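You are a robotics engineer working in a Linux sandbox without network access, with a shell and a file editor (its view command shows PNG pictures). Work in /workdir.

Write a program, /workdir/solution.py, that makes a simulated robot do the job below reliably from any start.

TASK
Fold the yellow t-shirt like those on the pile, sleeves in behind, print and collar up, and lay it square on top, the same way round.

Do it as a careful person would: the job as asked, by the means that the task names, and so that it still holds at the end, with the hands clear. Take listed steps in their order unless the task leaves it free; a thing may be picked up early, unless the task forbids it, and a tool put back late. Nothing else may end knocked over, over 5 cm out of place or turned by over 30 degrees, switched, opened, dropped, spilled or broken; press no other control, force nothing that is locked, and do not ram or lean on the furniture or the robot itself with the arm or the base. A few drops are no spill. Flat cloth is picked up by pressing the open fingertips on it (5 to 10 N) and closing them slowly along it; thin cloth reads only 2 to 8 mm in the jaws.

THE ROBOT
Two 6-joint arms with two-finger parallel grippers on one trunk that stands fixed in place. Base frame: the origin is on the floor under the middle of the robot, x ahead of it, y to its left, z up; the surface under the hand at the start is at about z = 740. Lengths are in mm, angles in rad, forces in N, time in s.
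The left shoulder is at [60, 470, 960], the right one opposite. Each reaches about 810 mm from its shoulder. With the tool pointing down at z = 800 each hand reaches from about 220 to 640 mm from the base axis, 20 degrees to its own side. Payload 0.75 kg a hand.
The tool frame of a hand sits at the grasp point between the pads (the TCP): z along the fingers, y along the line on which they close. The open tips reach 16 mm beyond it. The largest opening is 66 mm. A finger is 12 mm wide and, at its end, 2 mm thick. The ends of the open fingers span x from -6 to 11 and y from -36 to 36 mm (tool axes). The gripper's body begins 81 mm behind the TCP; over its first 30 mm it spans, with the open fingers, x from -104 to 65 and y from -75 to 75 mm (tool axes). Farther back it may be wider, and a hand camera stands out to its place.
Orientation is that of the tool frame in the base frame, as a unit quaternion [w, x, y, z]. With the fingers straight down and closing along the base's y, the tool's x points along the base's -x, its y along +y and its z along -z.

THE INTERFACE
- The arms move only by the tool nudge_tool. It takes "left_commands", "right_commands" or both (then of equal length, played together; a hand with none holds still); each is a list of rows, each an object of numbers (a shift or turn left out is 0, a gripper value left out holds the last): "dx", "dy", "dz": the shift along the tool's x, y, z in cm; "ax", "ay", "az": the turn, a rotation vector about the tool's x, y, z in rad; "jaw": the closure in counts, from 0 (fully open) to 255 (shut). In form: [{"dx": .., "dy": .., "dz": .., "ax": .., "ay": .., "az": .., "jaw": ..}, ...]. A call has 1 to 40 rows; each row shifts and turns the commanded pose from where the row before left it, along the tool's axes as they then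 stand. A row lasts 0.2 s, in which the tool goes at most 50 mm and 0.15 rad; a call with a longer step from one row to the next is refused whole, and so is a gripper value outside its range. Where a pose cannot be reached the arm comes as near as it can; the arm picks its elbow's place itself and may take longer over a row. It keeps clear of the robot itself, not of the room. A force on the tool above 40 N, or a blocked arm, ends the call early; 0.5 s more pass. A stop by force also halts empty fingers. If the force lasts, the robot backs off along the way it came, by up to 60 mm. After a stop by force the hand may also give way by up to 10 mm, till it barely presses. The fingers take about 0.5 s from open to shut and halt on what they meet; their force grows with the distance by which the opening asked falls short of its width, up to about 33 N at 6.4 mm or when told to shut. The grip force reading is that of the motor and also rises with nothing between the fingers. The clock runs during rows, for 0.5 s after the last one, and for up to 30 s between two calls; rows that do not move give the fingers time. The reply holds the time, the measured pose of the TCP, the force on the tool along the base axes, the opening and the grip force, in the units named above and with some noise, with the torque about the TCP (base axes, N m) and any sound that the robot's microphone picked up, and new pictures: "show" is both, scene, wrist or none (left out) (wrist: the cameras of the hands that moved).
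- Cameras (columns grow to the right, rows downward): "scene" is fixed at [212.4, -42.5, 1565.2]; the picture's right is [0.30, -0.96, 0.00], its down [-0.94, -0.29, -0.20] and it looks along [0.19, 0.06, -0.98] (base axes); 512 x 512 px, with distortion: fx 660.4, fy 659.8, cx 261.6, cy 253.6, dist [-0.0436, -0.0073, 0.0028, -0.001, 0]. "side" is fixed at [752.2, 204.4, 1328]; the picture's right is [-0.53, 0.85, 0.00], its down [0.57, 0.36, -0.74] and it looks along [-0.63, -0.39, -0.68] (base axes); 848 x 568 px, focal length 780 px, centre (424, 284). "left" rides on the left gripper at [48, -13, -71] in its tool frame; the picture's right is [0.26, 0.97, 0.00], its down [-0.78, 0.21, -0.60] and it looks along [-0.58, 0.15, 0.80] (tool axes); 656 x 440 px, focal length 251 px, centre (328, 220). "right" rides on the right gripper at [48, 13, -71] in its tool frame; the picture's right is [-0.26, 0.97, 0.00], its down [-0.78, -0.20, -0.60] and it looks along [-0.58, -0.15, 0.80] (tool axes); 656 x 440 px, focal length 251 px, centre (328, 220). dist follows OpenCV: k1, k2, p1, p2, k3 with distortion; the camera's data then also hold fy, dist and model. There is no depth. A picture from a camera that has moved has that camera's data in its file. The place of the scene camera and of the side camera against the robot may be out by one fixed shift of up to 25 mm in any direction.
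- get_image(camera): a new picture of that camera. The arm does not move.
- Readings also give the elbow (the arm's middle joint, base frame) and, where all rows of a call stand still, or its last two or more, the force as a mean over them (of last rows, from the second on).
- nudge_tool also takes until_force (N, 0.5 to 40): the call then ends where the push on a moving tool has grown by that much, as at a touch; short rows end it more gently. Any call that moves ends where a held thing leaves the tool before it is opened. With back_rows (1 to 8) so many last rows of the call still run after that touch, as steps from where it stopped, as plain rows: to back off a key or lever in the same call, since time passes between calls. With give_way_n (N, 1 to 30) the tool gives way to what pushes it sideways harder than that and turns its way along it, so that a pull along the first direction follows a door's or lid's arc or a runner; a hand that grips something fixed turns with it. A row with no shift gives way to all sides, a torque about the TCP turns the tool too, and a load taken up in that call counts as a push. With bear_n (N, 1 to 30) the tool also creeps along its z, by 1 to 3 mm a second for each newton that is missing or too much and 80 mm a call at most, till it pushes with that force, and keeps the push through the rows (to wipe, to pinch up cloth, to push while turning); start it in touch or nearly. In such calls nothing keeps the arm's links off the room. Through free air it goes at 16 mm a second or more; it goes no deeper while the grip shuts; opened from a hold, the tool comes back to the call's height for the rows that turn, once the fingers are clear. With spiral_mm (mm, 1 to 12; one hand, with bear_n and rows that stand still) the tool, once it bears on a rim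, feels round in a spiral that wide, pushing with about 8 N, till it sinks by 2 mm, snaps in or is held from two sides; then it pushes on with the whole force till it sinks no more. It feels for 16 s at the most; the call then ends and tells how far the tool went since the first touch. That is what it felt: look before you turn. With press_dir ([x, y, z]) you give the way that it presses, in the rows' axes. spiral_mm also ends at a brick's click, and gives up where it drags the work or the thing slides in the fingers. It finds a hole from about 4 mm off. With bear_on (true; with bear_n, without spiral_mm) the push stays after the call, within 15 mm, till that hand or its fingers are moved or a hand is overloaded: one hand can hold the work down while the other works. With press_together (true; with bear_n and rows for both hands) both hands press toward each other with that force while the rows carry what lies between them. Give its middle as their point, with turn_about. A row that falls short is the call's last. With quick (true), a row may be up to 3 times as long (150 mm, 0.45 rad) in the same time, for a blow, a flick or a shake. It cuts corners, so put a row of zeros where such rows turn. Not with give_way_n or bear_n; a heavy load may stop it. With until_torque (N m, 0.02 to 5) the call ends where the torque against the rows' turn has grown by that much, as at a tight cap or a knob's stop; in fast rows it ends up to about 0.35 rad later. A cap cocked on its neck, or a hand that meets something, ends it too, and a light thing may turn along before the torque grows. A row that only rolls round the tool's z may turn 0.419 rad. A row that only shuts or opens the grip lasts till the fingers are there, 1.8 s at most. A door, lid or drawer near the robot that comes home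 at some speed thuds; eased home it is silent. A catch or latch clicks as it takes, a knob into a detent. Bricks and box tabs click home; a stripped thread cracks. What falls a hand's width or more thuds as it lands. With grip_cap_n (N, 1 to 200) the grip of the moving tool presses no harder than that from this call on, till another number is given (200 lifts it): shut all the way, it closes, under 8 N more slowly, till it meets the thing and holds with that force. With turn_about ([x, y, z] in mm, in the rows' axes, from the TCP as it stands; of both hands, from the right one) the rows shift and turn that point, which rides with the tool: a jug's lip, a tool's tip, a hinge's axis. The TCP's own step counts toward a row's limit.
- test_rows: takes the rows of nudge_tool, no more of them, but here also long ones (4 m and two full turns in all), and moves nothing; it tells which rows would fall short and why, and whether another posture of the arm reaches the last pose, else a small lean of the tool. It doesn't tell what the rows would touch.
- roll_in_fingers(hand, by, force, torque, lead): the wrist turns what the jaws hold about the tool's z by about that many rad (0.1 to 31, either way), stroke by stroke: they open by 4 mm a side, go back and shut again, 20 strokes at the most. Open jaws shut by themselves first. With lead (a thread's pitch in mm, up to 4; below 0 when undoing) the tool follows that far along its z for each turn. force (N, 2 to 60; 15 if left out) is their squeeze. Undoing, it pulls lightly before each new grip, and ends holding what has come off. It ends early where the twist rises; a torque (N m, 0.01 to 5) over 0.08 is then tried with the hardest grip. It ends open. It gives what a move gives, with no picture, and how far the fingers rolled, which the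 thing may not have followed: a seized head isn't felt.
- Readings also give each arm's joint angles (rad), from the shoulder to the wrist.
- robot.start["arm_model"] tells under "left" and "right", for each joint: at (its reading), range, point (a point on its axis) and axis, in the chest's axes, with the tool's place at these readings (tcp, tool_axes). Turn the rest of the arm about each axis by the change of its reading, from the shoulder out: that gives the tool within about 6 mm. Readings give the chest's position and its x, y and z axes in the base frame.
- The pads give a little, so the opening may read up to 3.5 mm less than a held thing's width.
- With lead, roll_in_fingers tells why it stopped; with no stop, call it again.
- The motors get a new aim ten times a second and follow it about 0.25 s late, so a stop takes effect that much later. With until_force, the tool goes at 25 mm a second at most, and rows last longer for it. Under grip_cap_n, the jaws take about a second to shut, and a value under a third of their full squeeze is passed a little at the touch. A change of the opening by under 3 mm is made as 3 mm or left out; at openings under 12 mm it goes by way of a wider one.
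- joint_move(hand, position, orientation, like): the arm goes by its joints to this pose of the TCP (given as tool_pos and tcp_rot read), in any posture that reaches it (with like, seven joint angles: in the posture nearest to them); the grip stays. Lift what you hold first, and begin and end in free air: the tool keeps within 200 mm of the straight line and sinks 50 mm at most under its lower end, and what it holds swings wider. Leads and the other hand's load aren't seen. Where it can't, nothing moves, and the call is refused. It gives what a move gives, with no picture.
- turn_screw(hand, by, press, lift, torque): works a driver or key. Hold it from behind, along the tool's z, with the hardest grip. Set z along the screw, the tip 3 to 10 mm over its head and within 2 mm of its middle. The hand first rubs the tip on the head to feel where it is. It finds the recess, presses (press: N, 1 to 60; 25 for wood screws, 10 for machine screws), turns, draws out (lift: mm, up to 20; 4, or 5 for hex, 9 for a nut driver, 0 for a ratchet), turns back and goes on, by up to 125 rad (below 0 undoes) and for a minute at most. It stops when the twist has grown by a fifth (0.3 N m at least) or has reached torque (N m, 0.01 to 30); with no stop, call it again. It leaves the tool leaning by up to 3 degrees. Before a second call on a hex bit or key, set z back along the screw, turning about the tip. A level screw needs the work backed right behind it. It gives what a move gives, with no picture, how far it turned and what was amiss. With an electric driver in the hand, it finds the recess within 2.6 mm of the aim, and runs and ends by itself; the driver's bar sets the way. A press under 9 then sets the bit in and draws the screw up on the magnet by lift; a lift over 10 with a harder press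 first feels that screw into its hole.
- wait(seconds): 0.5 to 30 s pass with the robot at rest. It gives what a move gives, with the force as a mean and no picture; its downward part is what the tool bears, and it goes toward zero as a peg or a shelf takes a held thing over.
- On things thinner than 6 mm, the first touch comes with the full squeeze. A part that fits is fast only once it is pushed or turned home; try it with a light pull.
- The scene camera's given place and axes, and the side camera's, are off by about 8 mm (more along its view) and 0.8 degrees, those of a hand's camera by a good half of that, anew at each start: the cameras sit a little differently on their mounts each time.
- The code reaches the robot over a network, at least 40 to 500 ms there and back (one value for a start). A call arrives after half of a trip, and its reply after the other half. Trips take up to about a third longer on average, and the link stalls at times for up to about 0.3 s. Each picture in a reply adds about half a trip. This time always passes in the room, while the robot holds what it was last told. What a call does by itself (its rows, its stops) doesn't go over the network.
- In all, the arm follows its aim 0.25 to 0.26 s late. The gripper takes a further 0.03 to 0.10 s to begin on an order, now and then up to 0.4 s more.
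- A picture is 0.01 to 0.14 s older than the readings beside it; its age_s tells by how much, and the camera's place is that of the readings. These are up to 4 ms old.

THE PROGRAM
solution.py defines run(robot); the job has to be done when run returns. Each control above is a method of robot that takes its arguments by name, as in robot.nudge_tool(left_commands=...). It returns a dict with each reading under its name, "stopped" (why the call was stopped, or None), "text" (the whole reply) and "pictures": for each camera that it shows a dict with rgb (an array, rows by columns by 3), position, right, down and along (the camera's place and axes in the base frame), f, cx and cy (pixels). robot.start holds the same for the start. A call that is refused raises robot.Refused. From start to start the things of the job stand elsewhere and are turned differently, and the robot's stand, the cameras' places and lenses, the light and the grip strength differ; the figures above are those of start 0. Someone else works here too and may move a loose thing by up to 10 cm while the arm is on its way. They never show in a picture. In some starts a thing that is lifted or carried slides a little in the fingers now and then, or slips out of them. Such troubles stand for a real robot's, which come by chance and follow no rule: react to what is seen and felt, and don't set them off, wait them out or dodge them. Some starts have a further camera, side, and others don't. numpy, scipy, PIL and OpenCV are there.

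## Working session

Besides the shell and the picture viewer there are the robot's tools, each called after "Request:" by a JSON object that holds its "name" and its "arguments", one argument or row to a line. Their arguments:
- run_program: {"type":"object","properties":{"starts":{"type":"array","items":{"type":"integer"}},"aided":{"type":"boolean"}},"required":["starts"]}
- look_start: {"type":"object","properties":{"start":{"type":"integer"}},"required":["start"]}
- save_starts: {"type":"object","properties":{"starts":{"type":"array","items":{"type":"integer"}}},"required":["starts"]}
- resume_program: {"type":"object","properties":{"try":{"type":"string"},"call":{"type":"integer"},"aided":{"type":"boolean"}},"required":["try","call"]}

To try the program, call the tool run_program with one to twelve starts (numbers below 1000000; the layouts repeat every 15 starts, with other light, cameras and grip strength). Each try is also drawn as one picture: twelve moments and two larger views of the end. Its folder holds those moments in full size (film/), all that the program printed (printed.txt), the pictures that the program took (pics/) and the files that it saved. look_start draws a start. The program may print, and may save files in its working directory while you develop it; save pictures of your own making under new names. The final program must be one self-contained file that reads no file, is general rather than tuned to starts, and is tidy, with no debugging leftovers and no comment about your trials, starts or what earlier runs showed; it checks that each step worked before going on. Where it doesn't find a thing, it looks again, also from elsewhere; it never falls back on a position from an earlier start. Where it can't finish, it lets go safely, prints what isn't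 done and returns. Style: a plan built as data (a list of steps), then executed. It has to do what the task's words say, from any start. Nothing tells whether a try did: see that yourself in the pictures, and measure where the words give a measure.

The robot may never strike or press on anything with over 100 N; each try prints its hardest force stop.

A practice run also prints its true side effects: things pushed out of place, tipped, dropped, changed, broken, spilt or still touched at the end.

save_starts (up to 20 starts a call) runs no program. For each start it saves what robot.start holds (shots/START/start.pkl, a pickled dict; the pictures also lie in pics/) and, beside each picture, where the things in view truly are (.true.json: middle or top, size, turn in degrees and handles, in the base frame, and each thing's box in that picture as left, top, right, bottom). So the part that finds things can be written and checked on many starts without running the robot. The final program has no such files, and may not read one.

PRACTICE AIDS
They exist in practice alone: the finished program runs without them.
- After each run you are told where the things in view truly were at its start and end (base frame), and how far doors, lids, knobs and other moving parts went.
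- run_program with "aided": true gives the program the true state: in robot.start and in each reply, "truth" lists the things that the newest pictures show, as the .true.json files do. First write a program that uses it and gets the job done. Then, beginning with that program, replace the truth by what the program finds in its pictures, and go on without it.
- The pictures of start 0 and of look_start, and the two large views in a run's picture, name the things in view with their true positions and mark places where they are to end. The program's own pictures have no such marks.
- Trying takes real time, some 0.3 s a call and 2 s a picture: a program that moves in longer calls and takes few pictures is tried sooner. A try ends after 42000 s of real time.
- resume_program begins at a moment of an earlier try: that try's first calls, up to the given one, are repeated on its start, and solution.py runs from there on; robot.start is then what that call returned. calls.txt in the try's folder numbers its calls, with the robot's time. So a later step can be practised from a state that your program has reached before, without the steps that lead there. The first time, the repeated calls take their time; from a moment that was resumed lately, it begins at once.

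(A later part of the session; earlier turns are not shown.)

Request:
{"name": "run_program", "arguments": {
  "starts": [0,1,2,3,4,5,6,8,9,10,11,14],
  "aided": true
}}

```text
start 0: the program ran to its end; ended at 411 s after 308 calls; force stops 0; side effects: none; picture: runs/014_start0/film.png
truly, at the start (base frame, mm): yellow t-shirt middle [450.0, 47.0, 742.0], its own corners (two of the hem, then the upper outer ends) [[217.0, -118.0, 742.0], [220.0, 215.0, 742.0], [567.0, 298.0, 743.0], [563.0, -207.0, 743.0]], the middle of its top edge [653.0, 45.0, 742.0], 100% lying open; folded yellow t-shirt middle [393.0, -441.0, 792.0], turned -79.0 degrees; folded yellow t-shirt middle [405.0, -435.0, 771.0], turned -78.0 degrees; folded yellow t-shirt middle [398.0, -431.0, 750.0], turned -81.0 degrees
truly, at the end (base frame, mm): yellow t-shirt middle [375.0, -449.0, 817.0], its own corners (two of the hem, then the upper outer ends) [[479.0, -400.0, 807.0], [482.0, -484.0, 811.0], [389.0, -409.0, 823.0], [401.0, -486.0, 815.0]], the middle of its top edge [473.0, -448.0, 808.0], 25% lying open; folded yellow t-shirt middle [393.0, -441.0, 792.0], turned -79.0 degrees; folded yellow t-shirt middle [405.0, -435.0, 771.0], turned -78.0 degrees; folded yellow t-shirt middle [398.0, -431.0, 750.0], turned -81.0 degrees

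start 1: the program ran to its end; ended at 368 s after 304 calls; force stops 0; side effects: none; picture: runs/014_start1/film.png
truly, at the start (base frame, mm): yellow t-shirt middle [427.0, -38.0, 742.0], its own corners (two of the hem, then the upper outer ends) [[200.0, -210.0, 742.0], [192.0, 123.0, 742.0], [536.0, 217.0, 743.0], [548.0, -288.0, 743.0]], the middle of its top edge [630.0, -33.0, 742.0], 100% lying open; folded yellow t-shirt middle [373.0, -454.0, 792.0], turned -113.0 degrees; folded yellow t-shirt middle [380.0, -459.0, 771.0], turned -112.0 degrees; folded yellow t-shirt middle [376.0, -449.0, 750.0], turned -114.0 degrees
truly, at the end (base frame, mm): yellow t-shirt middle [347.0, -439.0, 815.0], its own corners (two of the hem, then the upper outer ends) [[451.0, -448.0, 807.0], [426.0, -497.0, 807.0], [377.0, -402.0, 817.0], [353.0, -483.0, 812.0]], the middle of its top edge [449.0, -485.0, 804.0], 28% lying open; folded yellow t-shirt middle [365.0, -453.0, 792.0], turned -113.0 degrees; folded yellow t-shirt middle [372.0, -457.0, 771.0], turned -112.0 degrees; folded yellow t-shirt middle [369.0, -448.0, 750.0], turned -115.0 degrees

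start 2: the program ran to its end; ended at 445 s after 300 calls; force stops 0; side effects: none; picture: runs/014_start2/film.png
truly, at the start (base frame, mm): yellow t-shirt middle [441.0, -34.0, 742.0], its own corners (two of the hem, then the upper outer ends) [[199.0, -184.0, 742.0], [221.0, 148.0, 742.0], [573.0, 210.0, 743.0], [538.0, -293.0, 743.0]], the middle of its top edge [643.0, -47.0, 742.0], 100% lying open; folded yellow t-shirt middle [368.0, -488.0, 792.0], turned -88.0 degrees; folded yellow t-shirt middle [380.0, -488.0, 771.0], turned -87.0 degrees; folded yellow t-shirt middle [373.0, -484.0, 750.0], turned -89.0 degrees
truly, at the end (base frame, mm): yellow t-shirt middle [362.0, -494.0, 816.0], its own corners (two of the hem, then the upper outer ends) [[473.0, -481.0, 816.0], [460.0, -527.0, 811.0], [386.0, -450.0, 819.0], [382.0, -533.0, 816.0]], the middle of its top edge [457.0, -525.0, 830.0], 25% lying open; folded yellow t-shirt middle [367.0, -489.0, 792.0], turned -88.0 degrees; folded yellow t-shirt middle [380.0, -488.0, 771.0], turned -87.0 degrees; folded yellow t-shirt middle [373.0, -484.0, 750.0], turned -89.0 degrees

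start 3: the program ran to its end; ended at 371 s after 295 calls; force stops 0; side effects: none; picture: runs/014_start3/film.png
truly, at the start (base frame, mm): yellow t-shirt middle [462.0, 154.0, 742.0], its own corners (two of the hem, then the upper outer ends) [[279.0, -65.0, 742.0], [196.0, 257.0, 742.0], [510.0, 426.0, 743.0], [636.0, -62.0, 743.0]], the middle of its top edge [658.0, 204.0, 742.0], 100% lying open; folded yellow t-shirt middle [412.0, -341.0, 792.0], turned -100.0 degrees; folded yellow t-shirt middle [421.0, -351.0, 771.0], turned -99.0 degrees; folded yellow t-shirt middle [416.0, -345.0, 750.0], turned -101.0 degrees
truly, at the end (base frame, mm): yellow t-shirt middle [439.0, -351.0, 813.0], its own corners (two of the hem, then the upper outer ends) [[508.0, -312.0, 812.0], [502.0, -436.0, 773.0], [566.0, -362.0, 771.0], [502.0, -276.0, 815.0]], the middle of its top edge [509.0, -369.0, 812.0], 30% lying open; folded yellow t-shirt middle [414.0, -335.0, 792.0], turned -102.0 degrees; folded yellow t-shirt middle [422.0, -349.0, 771.0], turned -100.0 degrees; folded yellow t-shirt middle [416.0, -345.0, 750.0], turned -101.0 degrees
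!! ['side_fold', 'follow', 'move'] stopped in row 6 (right hand): the held thing left the tool; the commanded pose is now the

start 4: the program ran to its end; ended at 436 s after 298 calls; force stops 0; side effects: none; picture: runs/014_start4/film.png
truly, at the start (base frame, mm): yellow t-shirt middle [470.0, 106.0, 742.0], its own corners (two of the hem, then the upper outer ends) [[233.0, -53.0, 742.0], [244.0, 280.0, 742.0], [593.0, 354.0, 743.0], [576.0, -150.0, 743.0]], the middle of its top edge [673.0, 99.0, 742.0], 100% lying open; folded yellow t-shirt middle [351.0, -304.0, 792.0], turned -88.0 degrees; folded yellow t-shirt middle [364.0, -303.0, 771.0], turned -87.0 degrees; folded yellow t-shirt middle [357.0, -300.0, 750.0], turned -89.0 degrees
truly, at the end (base frame, mm): yellow t-shirt middle [330.0, -310.0, 815.0], its own corners (two of the hem, then the upper outer ends) [[433.0, -294.0, 807.0], [421.0, -348.0, 815.0], [349.0, -264.0, 816.0], [349.0, -350.0, 811.0]], the middle of its top edge [436.0, -320.0, 810.0], 26% lying open; folded yellow t-shirt middle [350.0, -304.0, 792.0], turned -88.0 degrees; folded yellow t-shirt middle [364.0, -303.0, 771.0], turned -87.0 degrees; folded yellow t-shirt middle [357.0, -300.0, 750.0], turned -89.0 degrees

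start 5: the program ran to its end; ended at 448 s after 303 calls; force stops 0; side effects: none; picture: runs/014_start5/film.png
truly, at the start (base frame, mm): yellow t-shirt middle [414.0, -38.0, 742.0], its own corners (two of the hem, then the upper outer ends) [[180.0, -201.0, 742.0], [185.0, 132.0, 742.0], [533.0, 212.0, 743.0], [525.0, -292.0, 743.0]], the middle of its top edge [617.0, -42.0, 742.0], 100% lying open; folded yellow t-shirt middle [323.0, -476.0, 792.0], turned -89.0 degrees; folded yellow t-shirt middle [336.0, -476.0, 771.0], turned -88.0 degrees; folded yellow t-shirt middle [328.0, -472.0, 750.0], turned -90.0 degrees
truly, at the end (base frame, mm): yellow t-shirt middle [326.0, -488.0, 818.0], its own corners (two of the hem, then the upper outer ends) [[434.0, -440.0, 806.0], [406.0, -511.0, 813.0], [331.0, -449.0, 819.0], [343.0, -528.0, 823.0]], the middle of its top edge [425.0, -502.0, 836.0], 23% lying open; folded yellow t-shirt middle [323.0, -476.0, 792.0], turned -89.0 degrees; folded yellow t-shirt middle [336.0, -476.0, 771.0], turned -88.0 degrees; folded yellow t-shirt middle [328.0, -472.0, 750.0], turned -90.0 degrees

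start 6: the program ran to its end; ended at 364 s after 304 calls; force stops 0; side effects: none; picture: runs/014_start6/film.png
truly, at the start (base frame, mm): yellow t-shirt middle [427.0, -68.0, 742.0], its own corners (two of the hem, then the upper outer ends) [[196.0, -235.0, 742.0], [195.0, 98.0, 742.0], [542.0, 184.0, 743.0], [542.0, -320.0, 743.0]], the middle of its top edge [630.0, -68.0, 742.0], 100% lying open; folded yellow t-shirt middle [437.0, -528.0, 792.0], turned -115.0 degrees; folded yellow t-shirt middle [443.0, -531.0, 771.0], turned -114.0 degrees; folded yellow t-shirt middle [440.0, -522.0, 750.0], turned -117.0 degrees
truly, at the end (base frame, mm): yellow t-shirt middle [428.0, -531.0, 816.0], its own corners (two of the hem, then the upper outer ends) [[548.0, -543.0, 811.0], [487.0, -606.0, 811.0], [468.0, -515.0, 816.0], [425.0, -567.0, 812.0]], the middle of its top edge [505.0, -599.0, 828.0], 25% lying open; folded yellow t-shirt middle [435.0, -528.0, 792.0], turned -115.0 degrees; folded yellow t-shirt middle [443.0, -531.0, 771.0], turned -114.0 degrees; folded yellow t-shirt middle [439.0, -522.0, 750.0], turned -117.0 degrees

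start 8: the program ran to its end; ended at 428 s after 305 calls; force stops 0; side effects: none; picture: runs/014_start8/film.png
truly, at the start (base frame, mm): yellow t-shirt middle [439.0, 106.0, 742.0], its own corners (two of the hem, then the upper outer ends) [[205.0, -57.0, 742.0], [211.0, 276.0, 742.0], [559.0, 356.0, 743.0], [549.0, -149.0, 743.0]], the middle of its top edge [642.0, 102.0, 742.0], 100% lying open; folded yellow t-shirt middle [465.0, -332.0, 792.0], turned -69.0 degrees; folded yellow t-shirt middle [476.0, -333.0, 771.0], turned -68.0 degrees; folded yellow t-shirt middle [469.0, -328.0, 750.0], turned -70.0 degrees
truly, at the end (base frame, mm): yellow t-shirt middle [452.0, -340.0, 816.0], its own corners (two of the hem, then the upper outer ends) [[537.0, -230.0, 816.0], [569.0, -345.0, 810.0], [455.0, -311.0, 816.0], [490.0, -370.0, 813.0]], the middle of its top edge [551.0, -301.0, 804.0], 27% lying open; folded yellow t-shirt middle [465.0, -333.0, 792.0], turned -69.0 degrees; folded yellow t-shirt middle [476.0, -333.0, 771.0], turned -68.0 degrees; folded yellow t-shirt middle [469.0, -328.0, 750.0], turned -70.0 degrees

start 9: the program ran to its end; ended at 365 s after 302 calls; force stops 0; side effects: none; picture: runs/014_start9/film.png
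truly, at the start (base frame, mm): yellow t-shirt middle [429.0, 23.0, 742.0], its own corners (two of the hem, then the upper outer ends) [[181.0, -117.0, 742.0], [217.0, 214.0, 742.0], [569.0, 261.0, 742.0], [515.0, -240.0, 743.0]], the middle of its top edge [631.0, 1.0, 742.0], 100% lying open; folded yellow t-shirt middle [339.0, -400.0, 792.0], turned -69.0 degrees; folded yellow t-shirt middle [350.0, -401.0, 771.0], turned -68.0 degrees; folded yellow t-shirt middle [342.0, -396.0, 750.0], turned -70.0 degrees
truly, at the end (base frame, mm): yellow t-shirt middle [333.0, -413.0, 818.0], its own corners (two of the hem, then the upper outer ends) [[423.0, -377.0, 817.0], [454.0, -417.0, 813.0], [328.0, -374.0, 821.0], [366.0, -438.0, 817.0]], the middle of its top edge [426.0, -404.0, 832.0], 23% lying open; folded yellow t-shirt middle [339.0, -400.0, 792.0], turned -69.0 degrees; folded yellow t-shirt middle [350.0, -401.0, 771.0], turned -68.0 degrees; folded yellow t-shirt middle [342.0, -396.0, 750.0], turned -70.0 degrees

start 10: the program ran to its end; ended at 488 s after 304 calls; force stops 0; side effects: none; picture: runs/014_start10/film.png
truly, at the start (base frame, mm): yellow t-shirt middle [447.0, 139.0, 742.0], its own corners (two of the hem, then the upper outer ends) [[228.0, -43.0, 742.0], [204.0, 289.0, 742.0], [544.0, 399.0, 743.0], [580.0, -104.0, 743.0]], the middle of its top edge [649.0, 154.0, 742.0], 100% lying open; folded yellow t-shirt middle [399.0, -294.0, 792.0], turned -95.0 degrees; folded yellow t-shirt middle [409.0, -300.0, 771.0], turned -94.0 degrees; folded yellow t-shirt middle [403.0, -296.0, 750.0], turned -96.0 degrees
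truly, at the end (base frame, mm): yellow t-shirt middle [386.0, -298.0, 816.0], its own corners (two of the hem, then the upper outer ends) [[484.0, -276.0, 804.0], [481.0, -329.0, 811.0], [418.0, -261.0, 825.0], [410.0, -346.0, 811.0]], the middle of its top edge [487.0, -331.0, 821.0], 26% lying open; folded yellow t-shirt middle [399.0, -294.0, 792.0], turned -95.0 degrees; folded yellow t-shirt middle [409.0, -300.0, 771.0], turned -94.0 degrees; folded yellow t-shirt middle [403.0, -296.0, 750.0], turned -96.0 degrees

start 11: the program ran to its end; ended at 410 s after 306 calls; force stops 0; side effects: none; picture: runs/014_start11/film.png
truly, at the start (base frame, mm): yellow t-shirt middle [459.0, 93.0, 742.0], its own corners (two of the hem, then the upper outer ends) [[229.0, -75.0, 742.0], [227.0, 258.0, 742.0], [572.0, 346.0, 743.0], [576.0, -159.0, 743.0]], the middle of its top edge [662.0, 94.0, 742.0], 100% lying open; folded yellow t-shirt middle [421.0, -396.0, 792.0], turned -105.0 degrees; folded yellow t-shirt middle [430.0, -405.0, 771.0], turned -103.0 degrees; folded yellow t-shirt middle [425.0, -396.0, 750.0], turned -106.0 degrees
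truly, at the end (base frame, mm): yellow t-shirt middle [394.0, -391.0, 816.0], its own corners (two of the hem, then the upper outer ends) [[510.0, -394.0, 808.0], [479.0, -449.0, 814.0], [424.0, -352.0, 817.0], [403.0, -434.0, 820.0]], the middle of its top edge [494.0, -427.0, 807.0], 26% lying open; folded yellow t-shirt middle [414.0, -396.0, 792.0], turned -106.0 degrees; folded yellow t-shirt middle [423.0, -404.0, 771.0], turned -105.0 degrees; folded yellow t-shirt middle [418.0, -396.0, 750.0], turned -107.0 degrees

start 14: the program ran to its end; ended at 340 s after 304 calls; force stops 0; side effects: none; picture: runs/014_start14/film.png
truly, at the start (base frame, mm): yellow t-shirt middle [462.0, 153.0, 742.0], its own corners (two of the hem, then the upper outer ends) [[276.0, -63.0, 742.0], [198.0, 261.0, 742.0], [515.0, 426.0, 743.0], [633.0, -65.0, 743.0]], the middle of its top edge [659.0, 201.0, 742.0], 100% lying open; folded yellow t-shirt middle [462.0, -299.0, 792.0], turned -97.0 degrees; folded yellow t-shirt middle [471.0, -307.0, 771.0], turned -96.0 degrees; folded yellow t-shirt middle [466.0, -303.0, 750.0], turned -99.0 degrees
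truly, at the end (base frame, mm): yellow t-shirt middle [448.0, -307.0, 815.0], its own corners (two of the hem, then the upper outer ends) [[557.0, -308.0, 810.0], [532.0, -348.0, 811.0], [472.0, -265.0, 816.0], [460.0, -351.0, 815.0]], the middle of its top edge [557.0, -342.0, 819.0], 26% lying open; folded yellow t-shirt middle [461.0, -300.0, 792.0], turned -97.0 degrees; folded yellow t-shirt middle [471.0, -307.0, 771.0], turned -96.0 degrees; folded yellow t-shirt middle [466.0, -303.0, 750.0], turned -99.0 degrees
```

```bash
cd /workdir; ls; wc -l src/* dev/*; cat mk.sh
```

```text
dev
mk.sh
pics
runs
shots
solution.py
src
start0
tmp
   246 src/a_geometry.py
   234 src/b_vision.py
   222 src/c_body.py
     6 dev/cal.py
    10 dev/dumped.py
    28 dev/e1.py
    93 dev/e10.py
   108 dev/e11.py
   109 dev/e12.py
    33 dev/e2.py
    36 dev/e3.py
    35 dev/e4.py
    33 dev/e5.py
    39 dev/e6.py
    58 dev/e7.py
    22 dev/e8.py
    20 dev/e9.py
    49 dev/fake.py
    51 dev/fe.py
    28 dev/fem.py
    15 dev/fem2.py
    48 dev/fit1.py
    26 dev/fit2.py
    36 dev/fit3.py
    25 dev/fit4.py
    59 dev/harness.py
    18 dev/k1.py
    15 dev/k2.py
    96 dev/lib0.py
   121 dev/lib1.py
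    13 dev/mont.py
    19 dev/sheet.py
    25 dev/util.py
  1976 total
#!/bin/sh
cd /workdir && cat src/a_geometry.py src/b_vision.py src/c_body.py dev/harness.py "$@" > solution.py
```

```bash
cd /workdir; cat src/a_geometry.py
```

```text
"""Fold the t-shirt that lies print down on the table and lay it on the pile.

Lengths are in mm and angles in degrees, in the robot's base frame. A hand's pose is the
array [x, y, z, yaw, tx, ty]: the point between the fingertips, the turn about the vertical
(the jaws close across it), and the way and angle by which the fingers point off the vertical.
"""
from collections import namedtuple

import cv2
import numpy as np
from scipy.optimize import least_squares
from scipy.spatial.transform import Rotation

HANDS = ("left", "right")
SIDE = {"left": 1, "right": -1}
UP = np.array([0.0, 0.0, 1.0])

TABLE = 740.0
CLOTH = TABLE + 2.5                 # top of the flat shirt
BEAM_FACE, BEAM_TOP = 175.0, 833.0  # the beam that carries the arms
TIP = 16.0                          # the fingertips beyond the TCP
WRIST = 216.0                       # the wrist's centre behind the fingertips
REACH = 575.0                       # the wrist's centre from the shoulder, at the most
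OPEN = 66.0
HULL = np.array([(x, y, z) for x in (-104, 65) for y in (-75, 75) for z in (-97, -130)]
                + [(x, y, -55) for x in (-20, 20) for y in (-70, 70)], float)


class Trouble(Exception):
    """A step cannot be brought to its end."""


# ---------------------------------------------------------------- geometry

def unit(angle):
    return np.array([np.cos(np.radians(angle)), np.sin(np.radians(angle))])


def heading(vector):
    return np.degrees(np.arctan2(vector[1], vector[0]))


def wrap(angle, period=360):
    return (angle + period / 2) % period - period / 2


def turn(vector):
    """Rotation matrix of a rotation vector in degrees."""
    return Rotation.from_rotvec(np.radians(vector)).as_matrix()


def pose(xy, z, yaw, tilt=(0, 0)):
    return np.array([xy[0], xy[1], z, yaw, tilt[0], tilt[1]], float)


def shifted(hand_pose, xy=(0, 0), z=0, tilt=(0, 0)):
    return hand_pose + pose(xy, z, 0, tilt)


def axes_of(hand_pose):
    _, _, _, yaw, tx, ty = hand_pose
    return turn([ty, -tx, 0]) @ turn([0, 0, yaw]) @ np.diag([-1.0, 1.0, -1.0])


def mirrored(half):
    """A whole outline from its left half, which ends on the middle line."""
    return np.array(half + [(u, -v) for u, v in half[-2::-1]], float)


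def signed_distance(points, polygon):
    edges = np.roll(polygon, -1, 0) - polygon
    offsets = points[:, None] - polygon
    along = np.clip((offsets * edges).sum(-1) / (edges ** 2).sum(-1), 0, 1)
    gaps = ((offsets - along[..., None] * edges) ** 2).sum(-1)
    k, i = gaps.argmin(1), np.arange(len(points))
    side = edges[k, 0] * offsets[i, k, 1] - edges[k, 1] * offsets[i, k, 0]
    return np.sqrt(gaps[i, k]) * np.where(side < 0, -1, 1)


def softened(errors, scale):
    """Residuals that stop growing beyond scale, so that stray points count little."""
    return errors / np.sqrt(scale ** 2 + errors ** 2)


def fitted_line(x, y):
    """Slope and offset of the line through the points, the farthest fifth left out."""
    line = np.polyfit(x, y, 1)
    for _ in range(3):
        gaps = np.abs(np.polyval(line, x) - y)
        kept = gaps <= np.percentile(gaps, 80)
        line = np.polyfit(x[kept], y[kept], 1)
    return line


class Frame:
    """Place and turn of a garment: u runs toward its collar, v to the left of that."""

    def __init__(self, origin, yaw):
        self.origin, self.yaw = np.array(origin[:2], float), float(yaw)
        self.axes = np.array([unit(yaw), unit(yaw + 90)])

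    @staticmethod
    def placing(uv, xy, yaw):
        return Frame(np.asarray(xy) - Frame((0, 0), yaw).world(uv), yaw)

    def world(self, uv):
        return self.origin + np.asarray(uv, float) @ self.axes

    def local(self, xy):
        return (np.asarray(xy)[..., :2] - self.origin) @ self.axes.T

    def moved(self, pivot, change):
        return Frame.placing(pivot, self.world(pivot) + change[:2], self.yaw + change[2])


class Box(namedtuple("Box", "frame length width flare")):
    """A folded garment, from the middle of the end opposite its collar. It is wider by flare at
    the collar than at that end."""

    def polygon(self):
        near, far = (self.width - self.flare) / 2, (self.width + self.flare) / 2
        return mirrored([(0, near), (self.length - 22, far), (self.length, 53), (self.length - 14, 0)])

    def middle_uv(self):
        return np.array([self.length / 2, 0])

    def middle(self):
        return self.frame.world(self.middle_uv())


# The flat t-shirt, from the middle of its hem.
HEM_CORNER, ARMPIT, CUFF_LOW, CUFF_HIGH = np.array([(0, 166.5), (264.5, 167), (249, 204), (342.5, 263.5)])
SHIRT = mirrored([HEM_CORNER, ARMPIT, CUFF_LOW, CUFF_HIGH, (378.5, 207.5), (406, 157.5),
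                  (443.5, 67.5), (455.5, 53.5), (443, 28), (440, 0)])
LENGTH = SHIRT[:, 0].max()
MIDDLE = np.array([LENGTH / 2, 0])
FOLDED = (222, 184)  # about the length and width of such a shirt when it is folded


# ---------------------------------------------------------------- arms

class Arm:
    """One arm's kinematics, with the offsets by which its joints differ from their readings."""

    JOINTS = [0, 1, 3, 4, 5, 6]

    def __init__(self, name, start):
        model, chest = start["arm_model"][name], np.array(start["chest position"])
        self.name = name
        self.points = np.array(model["point"])[self.JOINTS] + chest
        self.axes = np.array(model["axis"])[self.JOINTS]
        self.axes /= np.linalg.norm(self.axes, axis=1)[:, None]
        self.zero = np.array(model["at"])[self.JOINTS]
        self.tcp = np.array(model["tcp"]) + chest
        self.tool = Rotation.from_matrix(np.array(model["tool_axes"]).T).as_matrix()
        self.shoulder = self.points[1]
        self.offsets = np.zeros(6)
        self.read(start)
        self.command = self.joints

    def read(self, reply):
        self.joints = np.array(reply[self.name + "_joint angles"])[self.JOINTS]
        self.opening = reply[self.name + "_opening"]
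        self.push = reply[self.name + "_wrist_force"][2]

    def forward(self, joints):
        """The TCP, the tool's axes, and a point on each joint's axis with that axis."""
        rotation, shift, points, axes = np.eye(3), np.zeros(3), [], []
        steps = Rotation.from_rotvec(self.axes * (joints - self.zero)[:, None]).as_matrix()
        for point, axis, step in zip(self.points, self.axes, steps):
            points.append(rotation @ point + shift)
            axes.append(rotation @ axis)
            rotation = rotation @ step
            shift = points[-1] - rotation @ point
        return rotation @ self.tcp + shift, rotation @ self.tool, np.array(points), np.array(axes)

    def joints_for(self, hand_pose, near):
        """The joint readings, close to near, at which the hand truly has this pose."""
        wanted = axes_of(hand_pose)
        target, joints = hand_pose[:3] - TIP * wanted[:, 2], near + self.offsets
        for _ in range(20):
            tcp, tool, points, axes = self.forward(joints)
            error = np.r_[target - tcp, 300 * Rotation.from_matrix(wanted @ tool.T).as_rotvec()]
            if np.abs(error).max() < 0.02:
                break
            jacobian = np.c_[np.cross(axes, tcp - points), 300 * axes].T
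            joints = joints + np.linalg.solve(jacobian.T @ jacobian + 100 * np.eye(6), jacobian.T @ error)
        return joints - self.offsets

    def pose_at(self, joints):
        tcp, tool = self.forward(joints + self.offsets)[:2]
        tip, fingers = tcp + TIP * tool[:, 2], tool[:, 2]
        tilt = np.degrees(np.arccos(np.clip(-fingers[2], -1, 1))) * unit(heading(fingers))
        yaw = heading(turn([-tilt[1], tilt[0], 0]) @ -tool[:, 0])
        return pose(tip, tip[2], self.yaw_near(tip, yaw, 360), tilt)

    def actual(self):
        return self.pose_at(self.joints)

    def aim(self):
        return self.pose_at(self.command)

    def sink_aim(self, z):
        """Note that the aim has crept along the fingers to this height."""
        aim = self.aim()
        fingers = axes_of(aim)[:, 2]
        aim[:3] += fingers * (z - aim[2]) / fingers[2]
        self.command = self.joints_for(aim, self.command)

    def outward(self, xy):
        return heading(xy[:2] - self.shoulder[:2])

    def yaw_near(self, xy, yaw, period=180):
        """The equivalent yaw that rolls the wrist least."""
        return self.outward(xy) + wrap(yaw - self.outward(xy), period)

    def shortfall(self, hand_pose):
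        """By how much the pose is out of reach or too near the beam."""
        tool = axes_of(hand_pose)
        hull = hand_pose[:3] + HULL @ tool.T
        beam = np.minimum(BEAM_FACE + 18 - hull[:, 0], BEAM_TOP + 18 - hull[:, 2]).max()
        return max(np.linalg.norm(hand_pose[:3] - WRIST * tool[:, 2] - self.shoulder) - REACH, beam, 0)

    def eased(self, hand_pose, ways=None):
        """The pose, tilted as little as need be along one of the ways to be within reach and clear."""
        if not self.shortfall(hand_pose):
            return hand_pose
        options = [(angle, shifted(hand_pose, tilt=angle * unit(way)))
                   for angle in range(0, 47, 2) for way in ways or (self.outward(hand_pose), 180)]
        return min(options, key=lambda option: 0.6 * option[0] + self.shortfall(option[1]))[1]

    def eased_path(self, path, ways=None):
        """The same for a path, with the added tilt spread over its rows."""
        added = [self.eased(hand_pose, ways) - hand_pose for hand_pose in path]
        around = [slice(max(k - 2, 0), k + 3) for k in range(len(path))]
        widened = [max(added[rows], key=np.linalg.norm) for rows in around]
        return [hand_pose + np.mean(widened[rows], 0) for hand_pose, rows in zip(path, around)]

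    def balls(self):
        """Spheres (centre, radius) that cover the arm as it stands."""
        tcp, tool, points, _ = self.forward(self.joints + self.offsets)
        chain = [points[1], points[2], points[4], tcp - 110 * tool[:, 2]]
        links = [(a + (b - a) * t, 65) for a, b in zip(chain, chain[1:]) for t in np.linspace(0, 1, 6)]
        return links + [(tcp + tool @ (-20, 0, -105), 120), (tcp + tool @ (0, 0, -30), 65)]
```

```bash
cd /workdir; cat src/b_vision.py
```

```text
# ---------------------------------------------------------------- seeing

# What the open fingers hide from the left hand's camera, in focal lengths from its centre.
FINGERS = [np.array([(-1.4, -0.40), (-0.22, -0.40), (-0.21, -0.12), (-0.72, 0.9), (-1.4, 0.9)]),
           np.array([(0.23, -0.08), (0.29, -0.21), (0.45, -0.21), (1.4, 0.22), (1.4, 0.9), (0.40, 0.9)])]


def cloth_masks(rgb):
    """Where a picture shows yellow cloth, and where it shows the purple print."""
    red, green, blue = cv2.split(cv2.GaussianBlur(rgb.astype(np.float32), (0, 0), 0.8))
    strength = np.minimum(red, 1.25 * green) - blue
    hue = (strength > np.maximum(0.3 * red, 30)) & (green > 0.58 * red) & (green < 1.2 * red)
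    window = np.ones((7, 7), np.uint8)
    inside = cv2.erode(hue.astype(np.uint8), window) > 0
    yellow = inside | (hue & (strength > 0.5 * cv2.dilate(strength, window)))
    purple = (blue - green > np.maximum(0.3 * blue, 30)) & (red > green)
    return yellow.astype(np.uint8), purple.astype(np.uint8)


def borders(mask, unknown):
    """Points (column, row) on the outer borders of a mask, away from where it is unknown."""
    barred = cv2.dilate(unknown.astype(np.uint8), np.ones((7, 7), np.uint8),
                        borderType=cv2.BORDER_CONSTANT, borderValue=1)
    found = [np.zeros((0, 2))]
    for contour in cv2.findContours(mask.astype(np.uint8), cv2.RETR_EXTERNAL, cv2.CHAIN_APPROX_NONE)[0]:
        ring = contour[:, 0]
        if len(ring) > 60:
            along = np.roll(ring, -3, 0) - np.roll(ring, 3, 0)
            out = np.c_[-along[:, 1], along[:, 0]] / (np.linalg.norm(along, axis=1)[:, None] + 1e-9)
            smooth = sum(np.roll(ring, k, 0) for k in range(-2, 3)) / 5 + 0.5 * out
            found.append(smooth[barred[ring[:, 1], ring[:, 0]] == 0])
    return np.vstack(found)


class View:
    """A picture, with its camera's place put right by the arm's offsets and the mount's."""

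    def __init__(self, name, picture, arms, mount):
        self.name, self.mount, self.rgb = name, mount, picture["rgb"]
        self.arm = arms.get(name)
        self.joints = self.arm.joints if self.arm else None
        self.position = np.array(picture["position"], float)
        self.axes = np.array([picture["right"], picture["down"], picture["along"]], float).T
        self.focal = np.array([picture["f"], picture.get("fy", picture["f"])], float)
        self.centre = np.array([picture["cx"], picture["cy"]], float)
        self.lens = np.array(picture.get("dist", np.zeros(5)), float)
        self.yellow, self.purple = cloth_masks(self.rgb)
        self.hidden = np.zeros(self.yellow.shape, np.uint8)
        if self.arm:
            for finger in FINGERS:
                corners = finger * (SIDE[name], 1) * self.focal + self.centre
                cv2.fillPoly(self.hidden, [corners.astype(np.int32)], 1)
        for other in arms.values():
            if other is not self.arm:
                self.hide(other.balls())

    def hide(self, balls):
        position, axes = self.placed()
        for centre, radius in balls:
            x, y, depth = (centre - position) @ axes
            if depth > radius and np.hypot(x, y) < 2 * depth:
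                column, row = (np.array([x, y]) / depth * self.focal + self.centre).astype(int)
                size = self.focal[0] * radius * np.linalg.norm([x, y, depth]) / depth ** 2
                cv2.circle(self.hidden, (int(column), int(row)), int(size), 1, -1)

    def placed(self):
        position, axes = self.position, self.axes
        if self.arm:
            read_tcp, read_tool = self.arm.forward(self.joints)[:2]
            tcp, tool = self.arm.forward(self.joints + self.arm.offsets)[:2]
            position, axes = tcp + tool @ read_tool.T @ (position - read_tcp), tool @ read_tool.T @ axes
        return position + axes @ self.mount[:3], axes @ turn(self.mount[3:])

    def pixels(self, points):
        position, axes = self.placed()
        local = (points - position) @ axes
        x, y = np.moveaxis(local[..., :2] / np.maximum(local[..., 2:], 1), -1, 0)
        k1, k2, p1, p2, k3 = self.lens
        square = np.minimum(x * x + y * y, 1)
        gain = 1 + square * (k1 + square * (k2 + square * k3))
        bent = np.stack([x * gain + 2 * p1 * x * y + p2 * (square + 2 * x * x),
                         y * gain + 2 * p2 * x * y + p1 * (square + 2 * y * y)], -1)
        return np.where(local[..., 2:] > 1, np.clip(bent * self.focal + self.centre, -9, 9999), -9)

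    def rays(self, pixels):
        flat = ((pixels - self.centre) / self.focal).reshape(-1, 1, 2)
        return np.c_[cv2.undistortPoints(flat, np.eye(3), self.lens)[:, 0], np.ones(len(pixels))]

    def ground(self, rays, z):
        position, axes = self.placed()
        ways = rays @ axes.T
        return position[:2] + ways[:, :2] * ((z - position[2]) / np.minimum(ways[:, 2], -0.05))[:, None]

    def behind_beam(self, xy, z):
        position = self.placed()[0]
        share = (BEAM_TOP - z) / max(position[2] - z, 1)
        return xy[..., 0] + (position[0] - xy[..., 0]) * min(share, 1) < BEAM_FACE + 8


class Map:
    """What several views show on a level plane around a place, steep views counting most."""

    def __init__(self, views, centre, radius, z=CLOTH, step=2.0, share=0.5):
        self.step, self.corner = step, np.asarray(centre[:2]) - radius
        ticks = np.arange(0, 2 * radius, step)
        self.xy = self.corner + np.stack(np.meshgrid(ticks, ticks), -1)
        points = np.dstack([self.xy, np.full(self.xy.shape[:2], z)])
        sums = np.zeros(self.xy.shape[:2] + (3,))
        for view in views:
            layers = np.dstack([view.yellow | view.purple, view.purple, 1 - view.hidden]).astype(np.float32)
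            seen = cv2.remap(layers, view.pixels(points).astype(np.float32), None, cv2.INTER_LINEAR)
            sight = view.placed()[0] - points
            steep = sight[..., 2] / np.linalg.norm(sight, axis=-1)
            usable = (seen[..., 2] > 0.99) & (steep > 0.35) & ~view.behind_beam(self.xy, z)
            sums += seen * (usable * steep ** 8)[..., None]
        self.known = sums[..., 2] > 0
        self.cloth = sums[..., 0] > share * sums[..., 2]
        self.purple = sums[..., 1] / np.maximum(sums[..., 2], 1e-9)

    def drawn(self, polygon):
        mask = np.zeros(self.known.shape, np.uint8)
        cv2.fillPoly(mask, [np.round((polygon - self.corner) / self.step * 16).astype(np.int32)], 1, shift=4)
        return mask > 0

    def edge(self):
        return self.corner + self.step * borders(self.cloth, ~self.known)

    def search(self, polygon, pivot, yaws):
        """The frame in which the polygon, with bare table round it, matches best."""
        votes = np.where(self.cloth, 1.0, -0.6).astype(np.float32) * self.known
        half = int(np.linalg.norm(polygon - pivot, axis=1).max() / self.step) + 10
        best = (-np.inf, None)
        for yaw in yaws:
            shape = np.zeros((2 * half + 1,) * 2, np.float32)
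            corners = Frame.placing(pivot, (0, 0), yaw).world(polygon) / self.step + half
            cv2.fillPoly(shape, [np.round(corners).astype(np.int32)], 1)
            kernel = 2 * shape - cv2.dilate(shape, np.ones((2 * int(16 / self.step) + 1,) * 2))
            _, score, _, (column, row) = cv2.minMaxLoc(cv2.filter2D(votes, -1, kernel, borderType=cv2.BORDER_CONSTANT))
            if score > best[0]:
                best = (score, Frame.placing(pivot, self.xy[row, column], yaw))
        return best[1]

    def fit(self, polygon, frame, pivot, where=None):
        """The frame near this one that lays the polygon on the cloth's edge, and how much of the
        edge then lies on it. where(uv) picks the part of the edge that counts."""
        points, change = self.edge(), np.zeros(3)
        for scale in (12, 5, 2):
            local = frame.moved(pivot, change).local(points)
            used = points[(np.abs(signed_distance(local, polygon)) < 40) & (where(local) if where else True)]
            if len(used) * self.step < 50:
                return frame, 0.0

            def gaps(x):
                return signed_distance(frame.moved(pivot, x).local(used), polygon)

            change = least_squares(lambda x: np.r_[softened(gaps(x), scale), x / (30, 30, 8)], change).x
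        return frame.moved(pivot, change), np.mean(np.abs(gaps(change)) < 5)

    def box(self, guess):
        """The folded garment that lies about where the guess has it, or None if it is not seen."""
        points, (frame, length, width, _) = self.edge(), guess
        for slack in (45, 25):
            u, v = frame.local(points).T
            along, across = (u > 15) & (u < length - 55), np.abs(v) < width / 2 - 15
            parts = [along & (np.abs(v - side * width / 2) < slack) for side in (1, -1)]
            parts += [across & (np.abs(u - end) < slack) for end in (0, length - 10)]
            if min(map(np.count_nonzero, parts)) * self.step < 40:
                return None
            left, right = (fitted_line(u[part], v[part]) for part in parts[:2])
            near, far = np.median(u[parts[2]]), np.percentile(u[parts[3]], 94)
            middle, spread = (left + right) / 2, left - right
            frame = Frame(frame.world((near, np.polyval(middle, near))), frame.yaw + np.degrees(middle[0]))
            length, width = far - near, np.polyval(spread, (near + far) / 2)
        return Box(frame, length, width, spread[0] * length)

    def print_middle(self):
        """The middle of the largest purple patch, or None."""
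        count, _, stats, middles = cv2.connectedComponentsWithStats((self.purple > 0.5).astype(np.uint8))
        areas = stats[1:, cv2.CC_STAT_AREA] * self.step ** 2
        return self.corner + self.step * middles[1 + areas.argmax()] if count > 1 and areas.max() > 500 else None


def top_of_pile(views, near):
    """The box of the pile's top shirt and its height, at which the views agree about its print."""
    def sharpness(z):
        purple = Map(views, near, 110, z).purple
        return (purple ** 2).sum() / (purple.sum() + 1)

    top = max(range(765, 865, 3), key=sharpness)
    found = Map(views, near, 230, top - 8, share=0.85)
    mark = found.print_middle()
    if mark is None:
        return None, top
    guess = Box(None, *FOLDED, 0)
    frame = found.search(guess.polygon(), guess.middle_uv(), range(0, 180, 3))
    if frame.local(mark)[0] > guess.length / 2:
        frame = Frame(frame.world((guess.length, 0)), wrap(frame.yaw + 180))
    return found.box(guess._replace(frame=frame)), top


def calibrate(views, arms, mounts, frame):
    """Fit the joints' offsets, the cameras' mounts and the shirt's frame to its outline in all
    the views. Gives the frame and the share of the outline's points that agree."""
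    rays = []
    for view in views:
        pixels = borders(view.yellow, view.hidden)
        rays.append(view.rays(pixels[::len(pixels) // 120 + 1]) if len(pixels) else np.zeros((0, 3)))
    spread = np.r_[40, 40, 5, [1.2, 1.2, 1.2, 3, 2, 2] * 2,
                   np.ravel([[4.5] * 3 + [0.4] * 3 if name in arms else [14] * 3 + [0.7] * 3 for name in mounts])]

    def apply(x):
        for arm, offsets in zip(arms.values(), x[3:15].reshape(2, 6)):
            arm.offsets = np.radians(offsets)
        for mount, values in zip(mounts.values(), x[15:].reshape(-1, 6)):
            mount[:] = values
        return frame.moved(MIDDLE, x[:3])

    def gaps(x, chosen):
        shirt = apply(x)
        return signed_distance(shirt.local(np.vstack([v.ground(r, CLOTH) for v, r in zip(views, chosen)])), SHIRT)

    x = np.zeros(len(spread))
    for scale in (25, 10, 4, 2):
        shirt, chosen = apply(x), []
        for view, ray in zip(views, rays):
            xy = view.ground(ray, CLOTH)
            near = np.abs(signed_distance(shirt.local(xy), SHIRT)) < 20 + 2 * scale
            chosen.append(ray[near & ~view.behind_beam(xy, CLOTH)])
        x = least_squares(lambda x: np.r_[0.6 * softened(gaps(x, chosen), scale), x / spread], x,
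                          x_scale=spread, ftol=1e-3, max_nfev=15).x
    agreeing = np.mean(np.abs(gaps(x, chosen)) < 4)
    return apply(x), agreeing
```

```bash
cd /workdir; cat src/c_body.py
```

```text
# ---------------------------------------------------------------- moving

# Places from which the left hand's camera looks at something: (x and y from it, z, yaw, tilt).
LOOK = [(-60, 250, 1040, -90, tilt) for tilt in (0, 17, 34)]
LOOK_ROUND = [(50, 170, 960, -150, 10), (-40, 130, 890, -160, 0), (-30, 130, 930, -60, 12),
              (-50, 130, 900, 40, 8), (-130, 140, 1000, 0, 6), (-130, 140, 1000, 0, 28)]

# A pinch at an edge: the place on the edge, the way inward, how far outside it the outer finger
# stands, the opening, the dip of the outer finger, about the hand's yaw, its lean toward its
# shoulder, and how far it goes inward as it closes.
Grip = namedtuple("Grip", "edge inward outside opening dip facing lean scoop", defaults=(0, 0))

PRESSED = 7.0  # how far the aim lies under the surface while a hand bears on it


class Stopped(Trouble):
    """The robot ended a move early."""


class Body:
    """Both arms and the cameras, worked in true poses."""

    def __init__(self, robot):
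        self.robot = robot
        self.arms = {hand: Arm(hand, robot.start) for hand in HANDS}
        self.mounts = {name: np.zeros(6) for name in robot.start["pictures"]}

    def actual(self, hand):
        return self.arms[hand].actual()

    def aim(self, hand):
        return self.arms[hand].aim()

    def take(self, reply):
        for arm in self.arms.values():
            arm.read(reply)

    def rows(self, hand, path, openings):
        """The rows that take a hand's aim along the path, and the joints at their end."""
        arm = self.arms[hand]
        rows, joints = [], arm.command
        for hand_pose, opening in zip(path, openings):
            tcp, tool = arm.forward(joints)[:2]
            joints = arm.joints_for(hand_pose, joints)
            next_tcp, next_tool = arm.forward(joints)[:2]
            step = np.r_[tool.T @ (next_tcp - tcp) / 10, Rotation.from_matrix(tool.T @ next_tool).as_rotvec()]
            rows.append(dict(zip(("dx", "dy", "dz", "ax", "ay", "az"), step.round(6).tolist())))
            if opening is not None:
                rows[-1]["jaw"] = int(round(255 * (1 - min(opening / OPEN, 1))))
        return rows, joints

    def play(self, paths, openings=None, **options):
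        """One row for each pose of the hands' paths, which are equally long."""
        count = len(next(iter(paths.values())))
        openings = openings if isinstance(openings, list) else [openings] * count
        for first in range(0, count, 40):
            parts = {hand: self.rows(hand, path[first:first + 40], openings[first:]) for hand, path in paths.items()}
            try:
                reply = self.robot.nudge_tool(**{hand + "_commands": part[0] for hand, part in parts.items()},
                                              **options)
            except self.robot.Refused as refusal:
                raise Trouble(f"a move was refused ({refusal})") from None
            self.take(reply)
            for hand, (_, joints) in parts.items():
                arm = self.arms[hand]
                arm.command = arm.joints if reply["stopped"] else joints
                if "bear_n" in options and not reply["stopped"]:
                    arm.sink_aim(arm.actual()[2] - PRESSED)
            if reply["stopped"]:
                raise Stopped(reply["stopped"])

    def move(self, ways, step=42, opening=None, **options):
        """Take the hands' aims together through their lists of poses, at most step a row."""
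        paths = {hand: [self.aim(hand)] for hand in ways}
        for leg in zip(*ways.values()):
            spans = [goal - path[-1] for goal, path in zip(leg, paths.values())]
            rows = max(max(np.linalg.norm(span[:3]) / step, (abs(span[3]) + np.linalg.norm(span[4:])) / 7.5)
                       for span in spans)
            for goal, path in zip(leg, paths.values()):
                path.extend(np.linspace(path[-1], goal, int(rows) + 2)[1:])
        self.play({hand: path[1:] for hand, path in paths.items()}, opening, **options)

    def follow(self, ways, piece=6, step=42, **options):
        """Like move, but piece by piece, each time making up for how far the hands trail."""
        count = len(next(iter(ways.values())))
        cuts = sorted({0, *range(count - 1, 0, -piece), count})
        for first, last in zip(cuts, cuts[1:]):
            pieces = {}
            for hand, way in ways.items():
                lag = np.clip(self.aim(hand) - self.actual(hand), -25, 25)
                pieces[hand] = [shifted(goal, lag[:2], lag[2]) for goal in way[first:last]]
                if "bear_n" in options:
                    for goal in pieces[hand]:
                        goal[2] = self.aim(hand)[2]
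            self.move(pieces, step, **options)

    def shift(self, hands, step=20, opening=None, **change):
        self.move({hand: [shifted(self.aim(hand), **change)] for hand in hands}, step, opening)

    def hold(self, hands, openings, **options):
        """Stand still for as many rows as there are openings."""
        self.play({hand: [self.aim(hand)] * len(openings) for hand in hands}, openings, **options)

    def settle(self, goals, opening=None):
        """Bring the hands truly to their goals. The joints stick, so each comes from the same
        side every time, and what is left over is then made up for."""
        wanted = {hand: self.arms[hand].joints_for(goal, self.arms[hand].joints) for hand, goal in goals.items()}
        commands = dict(wanted)
        for _ in range(4):
            ways = {}
            for hand, command in commands.items():
                arm = self.arms[hand]
                rising = np.sign(arm.joints_for(shifted(goals[hand], z=10), wanted[hand]) - wanted[hand] + 1e-4)
                ways[hand] = [arm.pose_at(command + np.radians(back) * rising) for back in (1.3, 1.3, 0, 0)]
            self.move(ways, opening=opening)
            commands = {hand: command + wanted[hand] - self.arms[hand].joints for hand, command in commands.items()
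                        if np.abs(goals[hand] - self.actual(hand)).max() > 1.8}
            if not commands:
                return

    def travel(self, goals, opening=OPEN, clear=850):
        """Go to the goals through free air, no lower than clear on the way."""
        for _ in range(2):
            ways = {}
            for hand, goal in goals.items():
                arm, here = self.arms[hand], self.aim(hand)
                ways[hand] = [arm.eased(shifted(end, z=max(clear - end[2], 0))) for end in (here, goal)] + [goal] * 2
            self.move(ways, opening=opening)
            astray = [hand for hand in goals if np.linalg.norm((goals[hand] - self.actual(hand))[:3]) > 20]
            if not astray:
                return
            for hand in astray:
                self.arms[hand].command = self.arms[hand].joints
        raise Trouble(f"the {astray[0]} hand does not get to its place")

    def view(self, name):
        picture = self.robot.get_image(camera=name)["pictures"][name]
        return View(name, picture, self.arms, self.mounts[name])

    def look(self, centre, places=LOOK, hands=HANDS):
        """Views of a place from the hands' cameras, and from the fixed ones."""
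        views = []
        for dx, dy, z, yaw, tilt in places:
            goals = {}
            for hand in hands:
                arm, side = self.arms[hand], SIDE[hand]
                xy = np.maximum(centre + np.array([dx, side * dy]), (270, -np.inf))
                goals[hand] = arm.eased(pose(xy, z, arm.yaw_near(xy, side * yaw, 360), tilt * unit(side * yaw)))
            self.travel(goals)
            fixed = [] if views else [name for name in self.mounts if name not in HANDS]
            views += [self.view(name) for name in list(hands) + fixed]
        return views

    def press(self, goals, opening, force):
        """From above the goals, which lie on a surface: come down on them and bear on it."""
        self.settle({hand: shifted(goal, z=14) for hand, goal in goals.items()}, opening)
        self.shift(goals, z=-11, step=6)
        for _ in range(4):
            self.hold(goals, [opening] * 3, bear_n=force)
            if all(self.arms[hand].push > force for hand in goals):
                return
        raise Trouble("the fingers do not come to rest on the cloth")

    def slide(self, stations, pivot, spots, top=CLOTH):
        """Press on the cloth at a spot for each hand, and slide it through the stations."""
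        frames = [stations[0]]
        for station in stations[1:]:
            start = frames[-1]
            change = np.r_[station.world(pivot) - start.world(pivot), wrap(station.yaw - start.yaw)]
            rows = int(max(np.linalg.norm(change[:2]) / 18, abs(change[2]) / 4.5)) + 1
            frames += [start.moved(pivot, change * (k + 1) / rows) for k in range(rows)]
        between, halfway, paths = np.mean(list(spots.values()), 0), frames[len(frames) // 2], {}
        for hand, spot in spots.items():
            arm = self.arms[hand]
            yaw = arm.outward(halfway.world(spot)) - (frames[0].yaw + frames[-1].yaw) / 2
            taut = [between + (spot - between) * (1 + 0.005 * min(k, 3)) for k in range(len(frames))]
            paths[hand] = arm.eased_path([pose(f.world(uv), top, yaw + f.yaw) for f, uv in zip(frames, taut)])
        self.travel({hand: shifted(path[0], z=45) for hand, path in paths.items()}, opening=10)
        self.press({hand: path[0] for hand, path in paths.items()}, 10, 4)
        self.follow({hand: path[1:] + path[-1:] for hand, path in paths.items()}, piece=5, bear_n=4)
        self.shift(spots, z=55, step=15)

    def grip_pose(self, hand, grip, z):
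        arm = self.arms[hand]
        xy = grip.edge + unit(grip.inward) * (grip.opening / 2 - grip.outside)
        yaw = grip.facing + wrap(grip.inward + 90 - grip.facing, 180)
        tilt = grip.dip * unit(grip.inward) + grip.lean * unit(yaw)
        return arm.eased(pose(xy, z, yaw, tilt), (yaw, yaw + 180))

    def pinch(self, grips, top=CLOTH):
        """From above the grips: press the open fingertips on the cloth and close them slowly."""
        opening = max(grip.opening for grip in grips.values())
        self.press({hand: self.grip_pose(hand, grip, top) for hand, grip in grips.items()}, opening, 6)
        self.touched(grips)
        for _ in range(3):
            left = max(self.arms[hand].opening for hand in grips)
            openings = list(np.arange(left - 6, 9, -6)) + [0, 0]
            paths = {hand: [shifted(self.aim(hand), unit(grip.inward) * grip.scoop * (left - gap) / opening)
                            for gap in openings] for hand, grip in grips.items()}
            try:
                return self.play(paths, openings, bear_n=6)
            except Stopped:
                continue

    def let_go(self, ways, sweep=0):
        """Open a little, stroke the held edge flat along the way, and draw the fingers out."""
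        opening = max(self.arms[hand].opening for hand in ways)
        stroke = [(0.15, 0), (0.3, 0), (0.65, 1), (1, 3)] if sweep else [(0, 0), (0, 0)]
        paths = {hand: [shifted(self.aim(hand), share * sweep * way, rise) for share, rise in stroke]
                 for hand, way in ways.items()}
        self.play(paths, [opening + 9] + [opening + 17] * (len(stroke) - 1))
        self.released(ways)
        away = {hand: 25 * (UP - axes_of(self.aim(hand))[:, 2]) for hand in ways}
        self.move({hand: [self.arms[hand].eased(shifted(self.aim(hand), way[:2], way[2]))]
                   for hand, way in away.items()}, step=13)

    def touched(self, grips):
        pass

    def released(self, hands):
        pass
```

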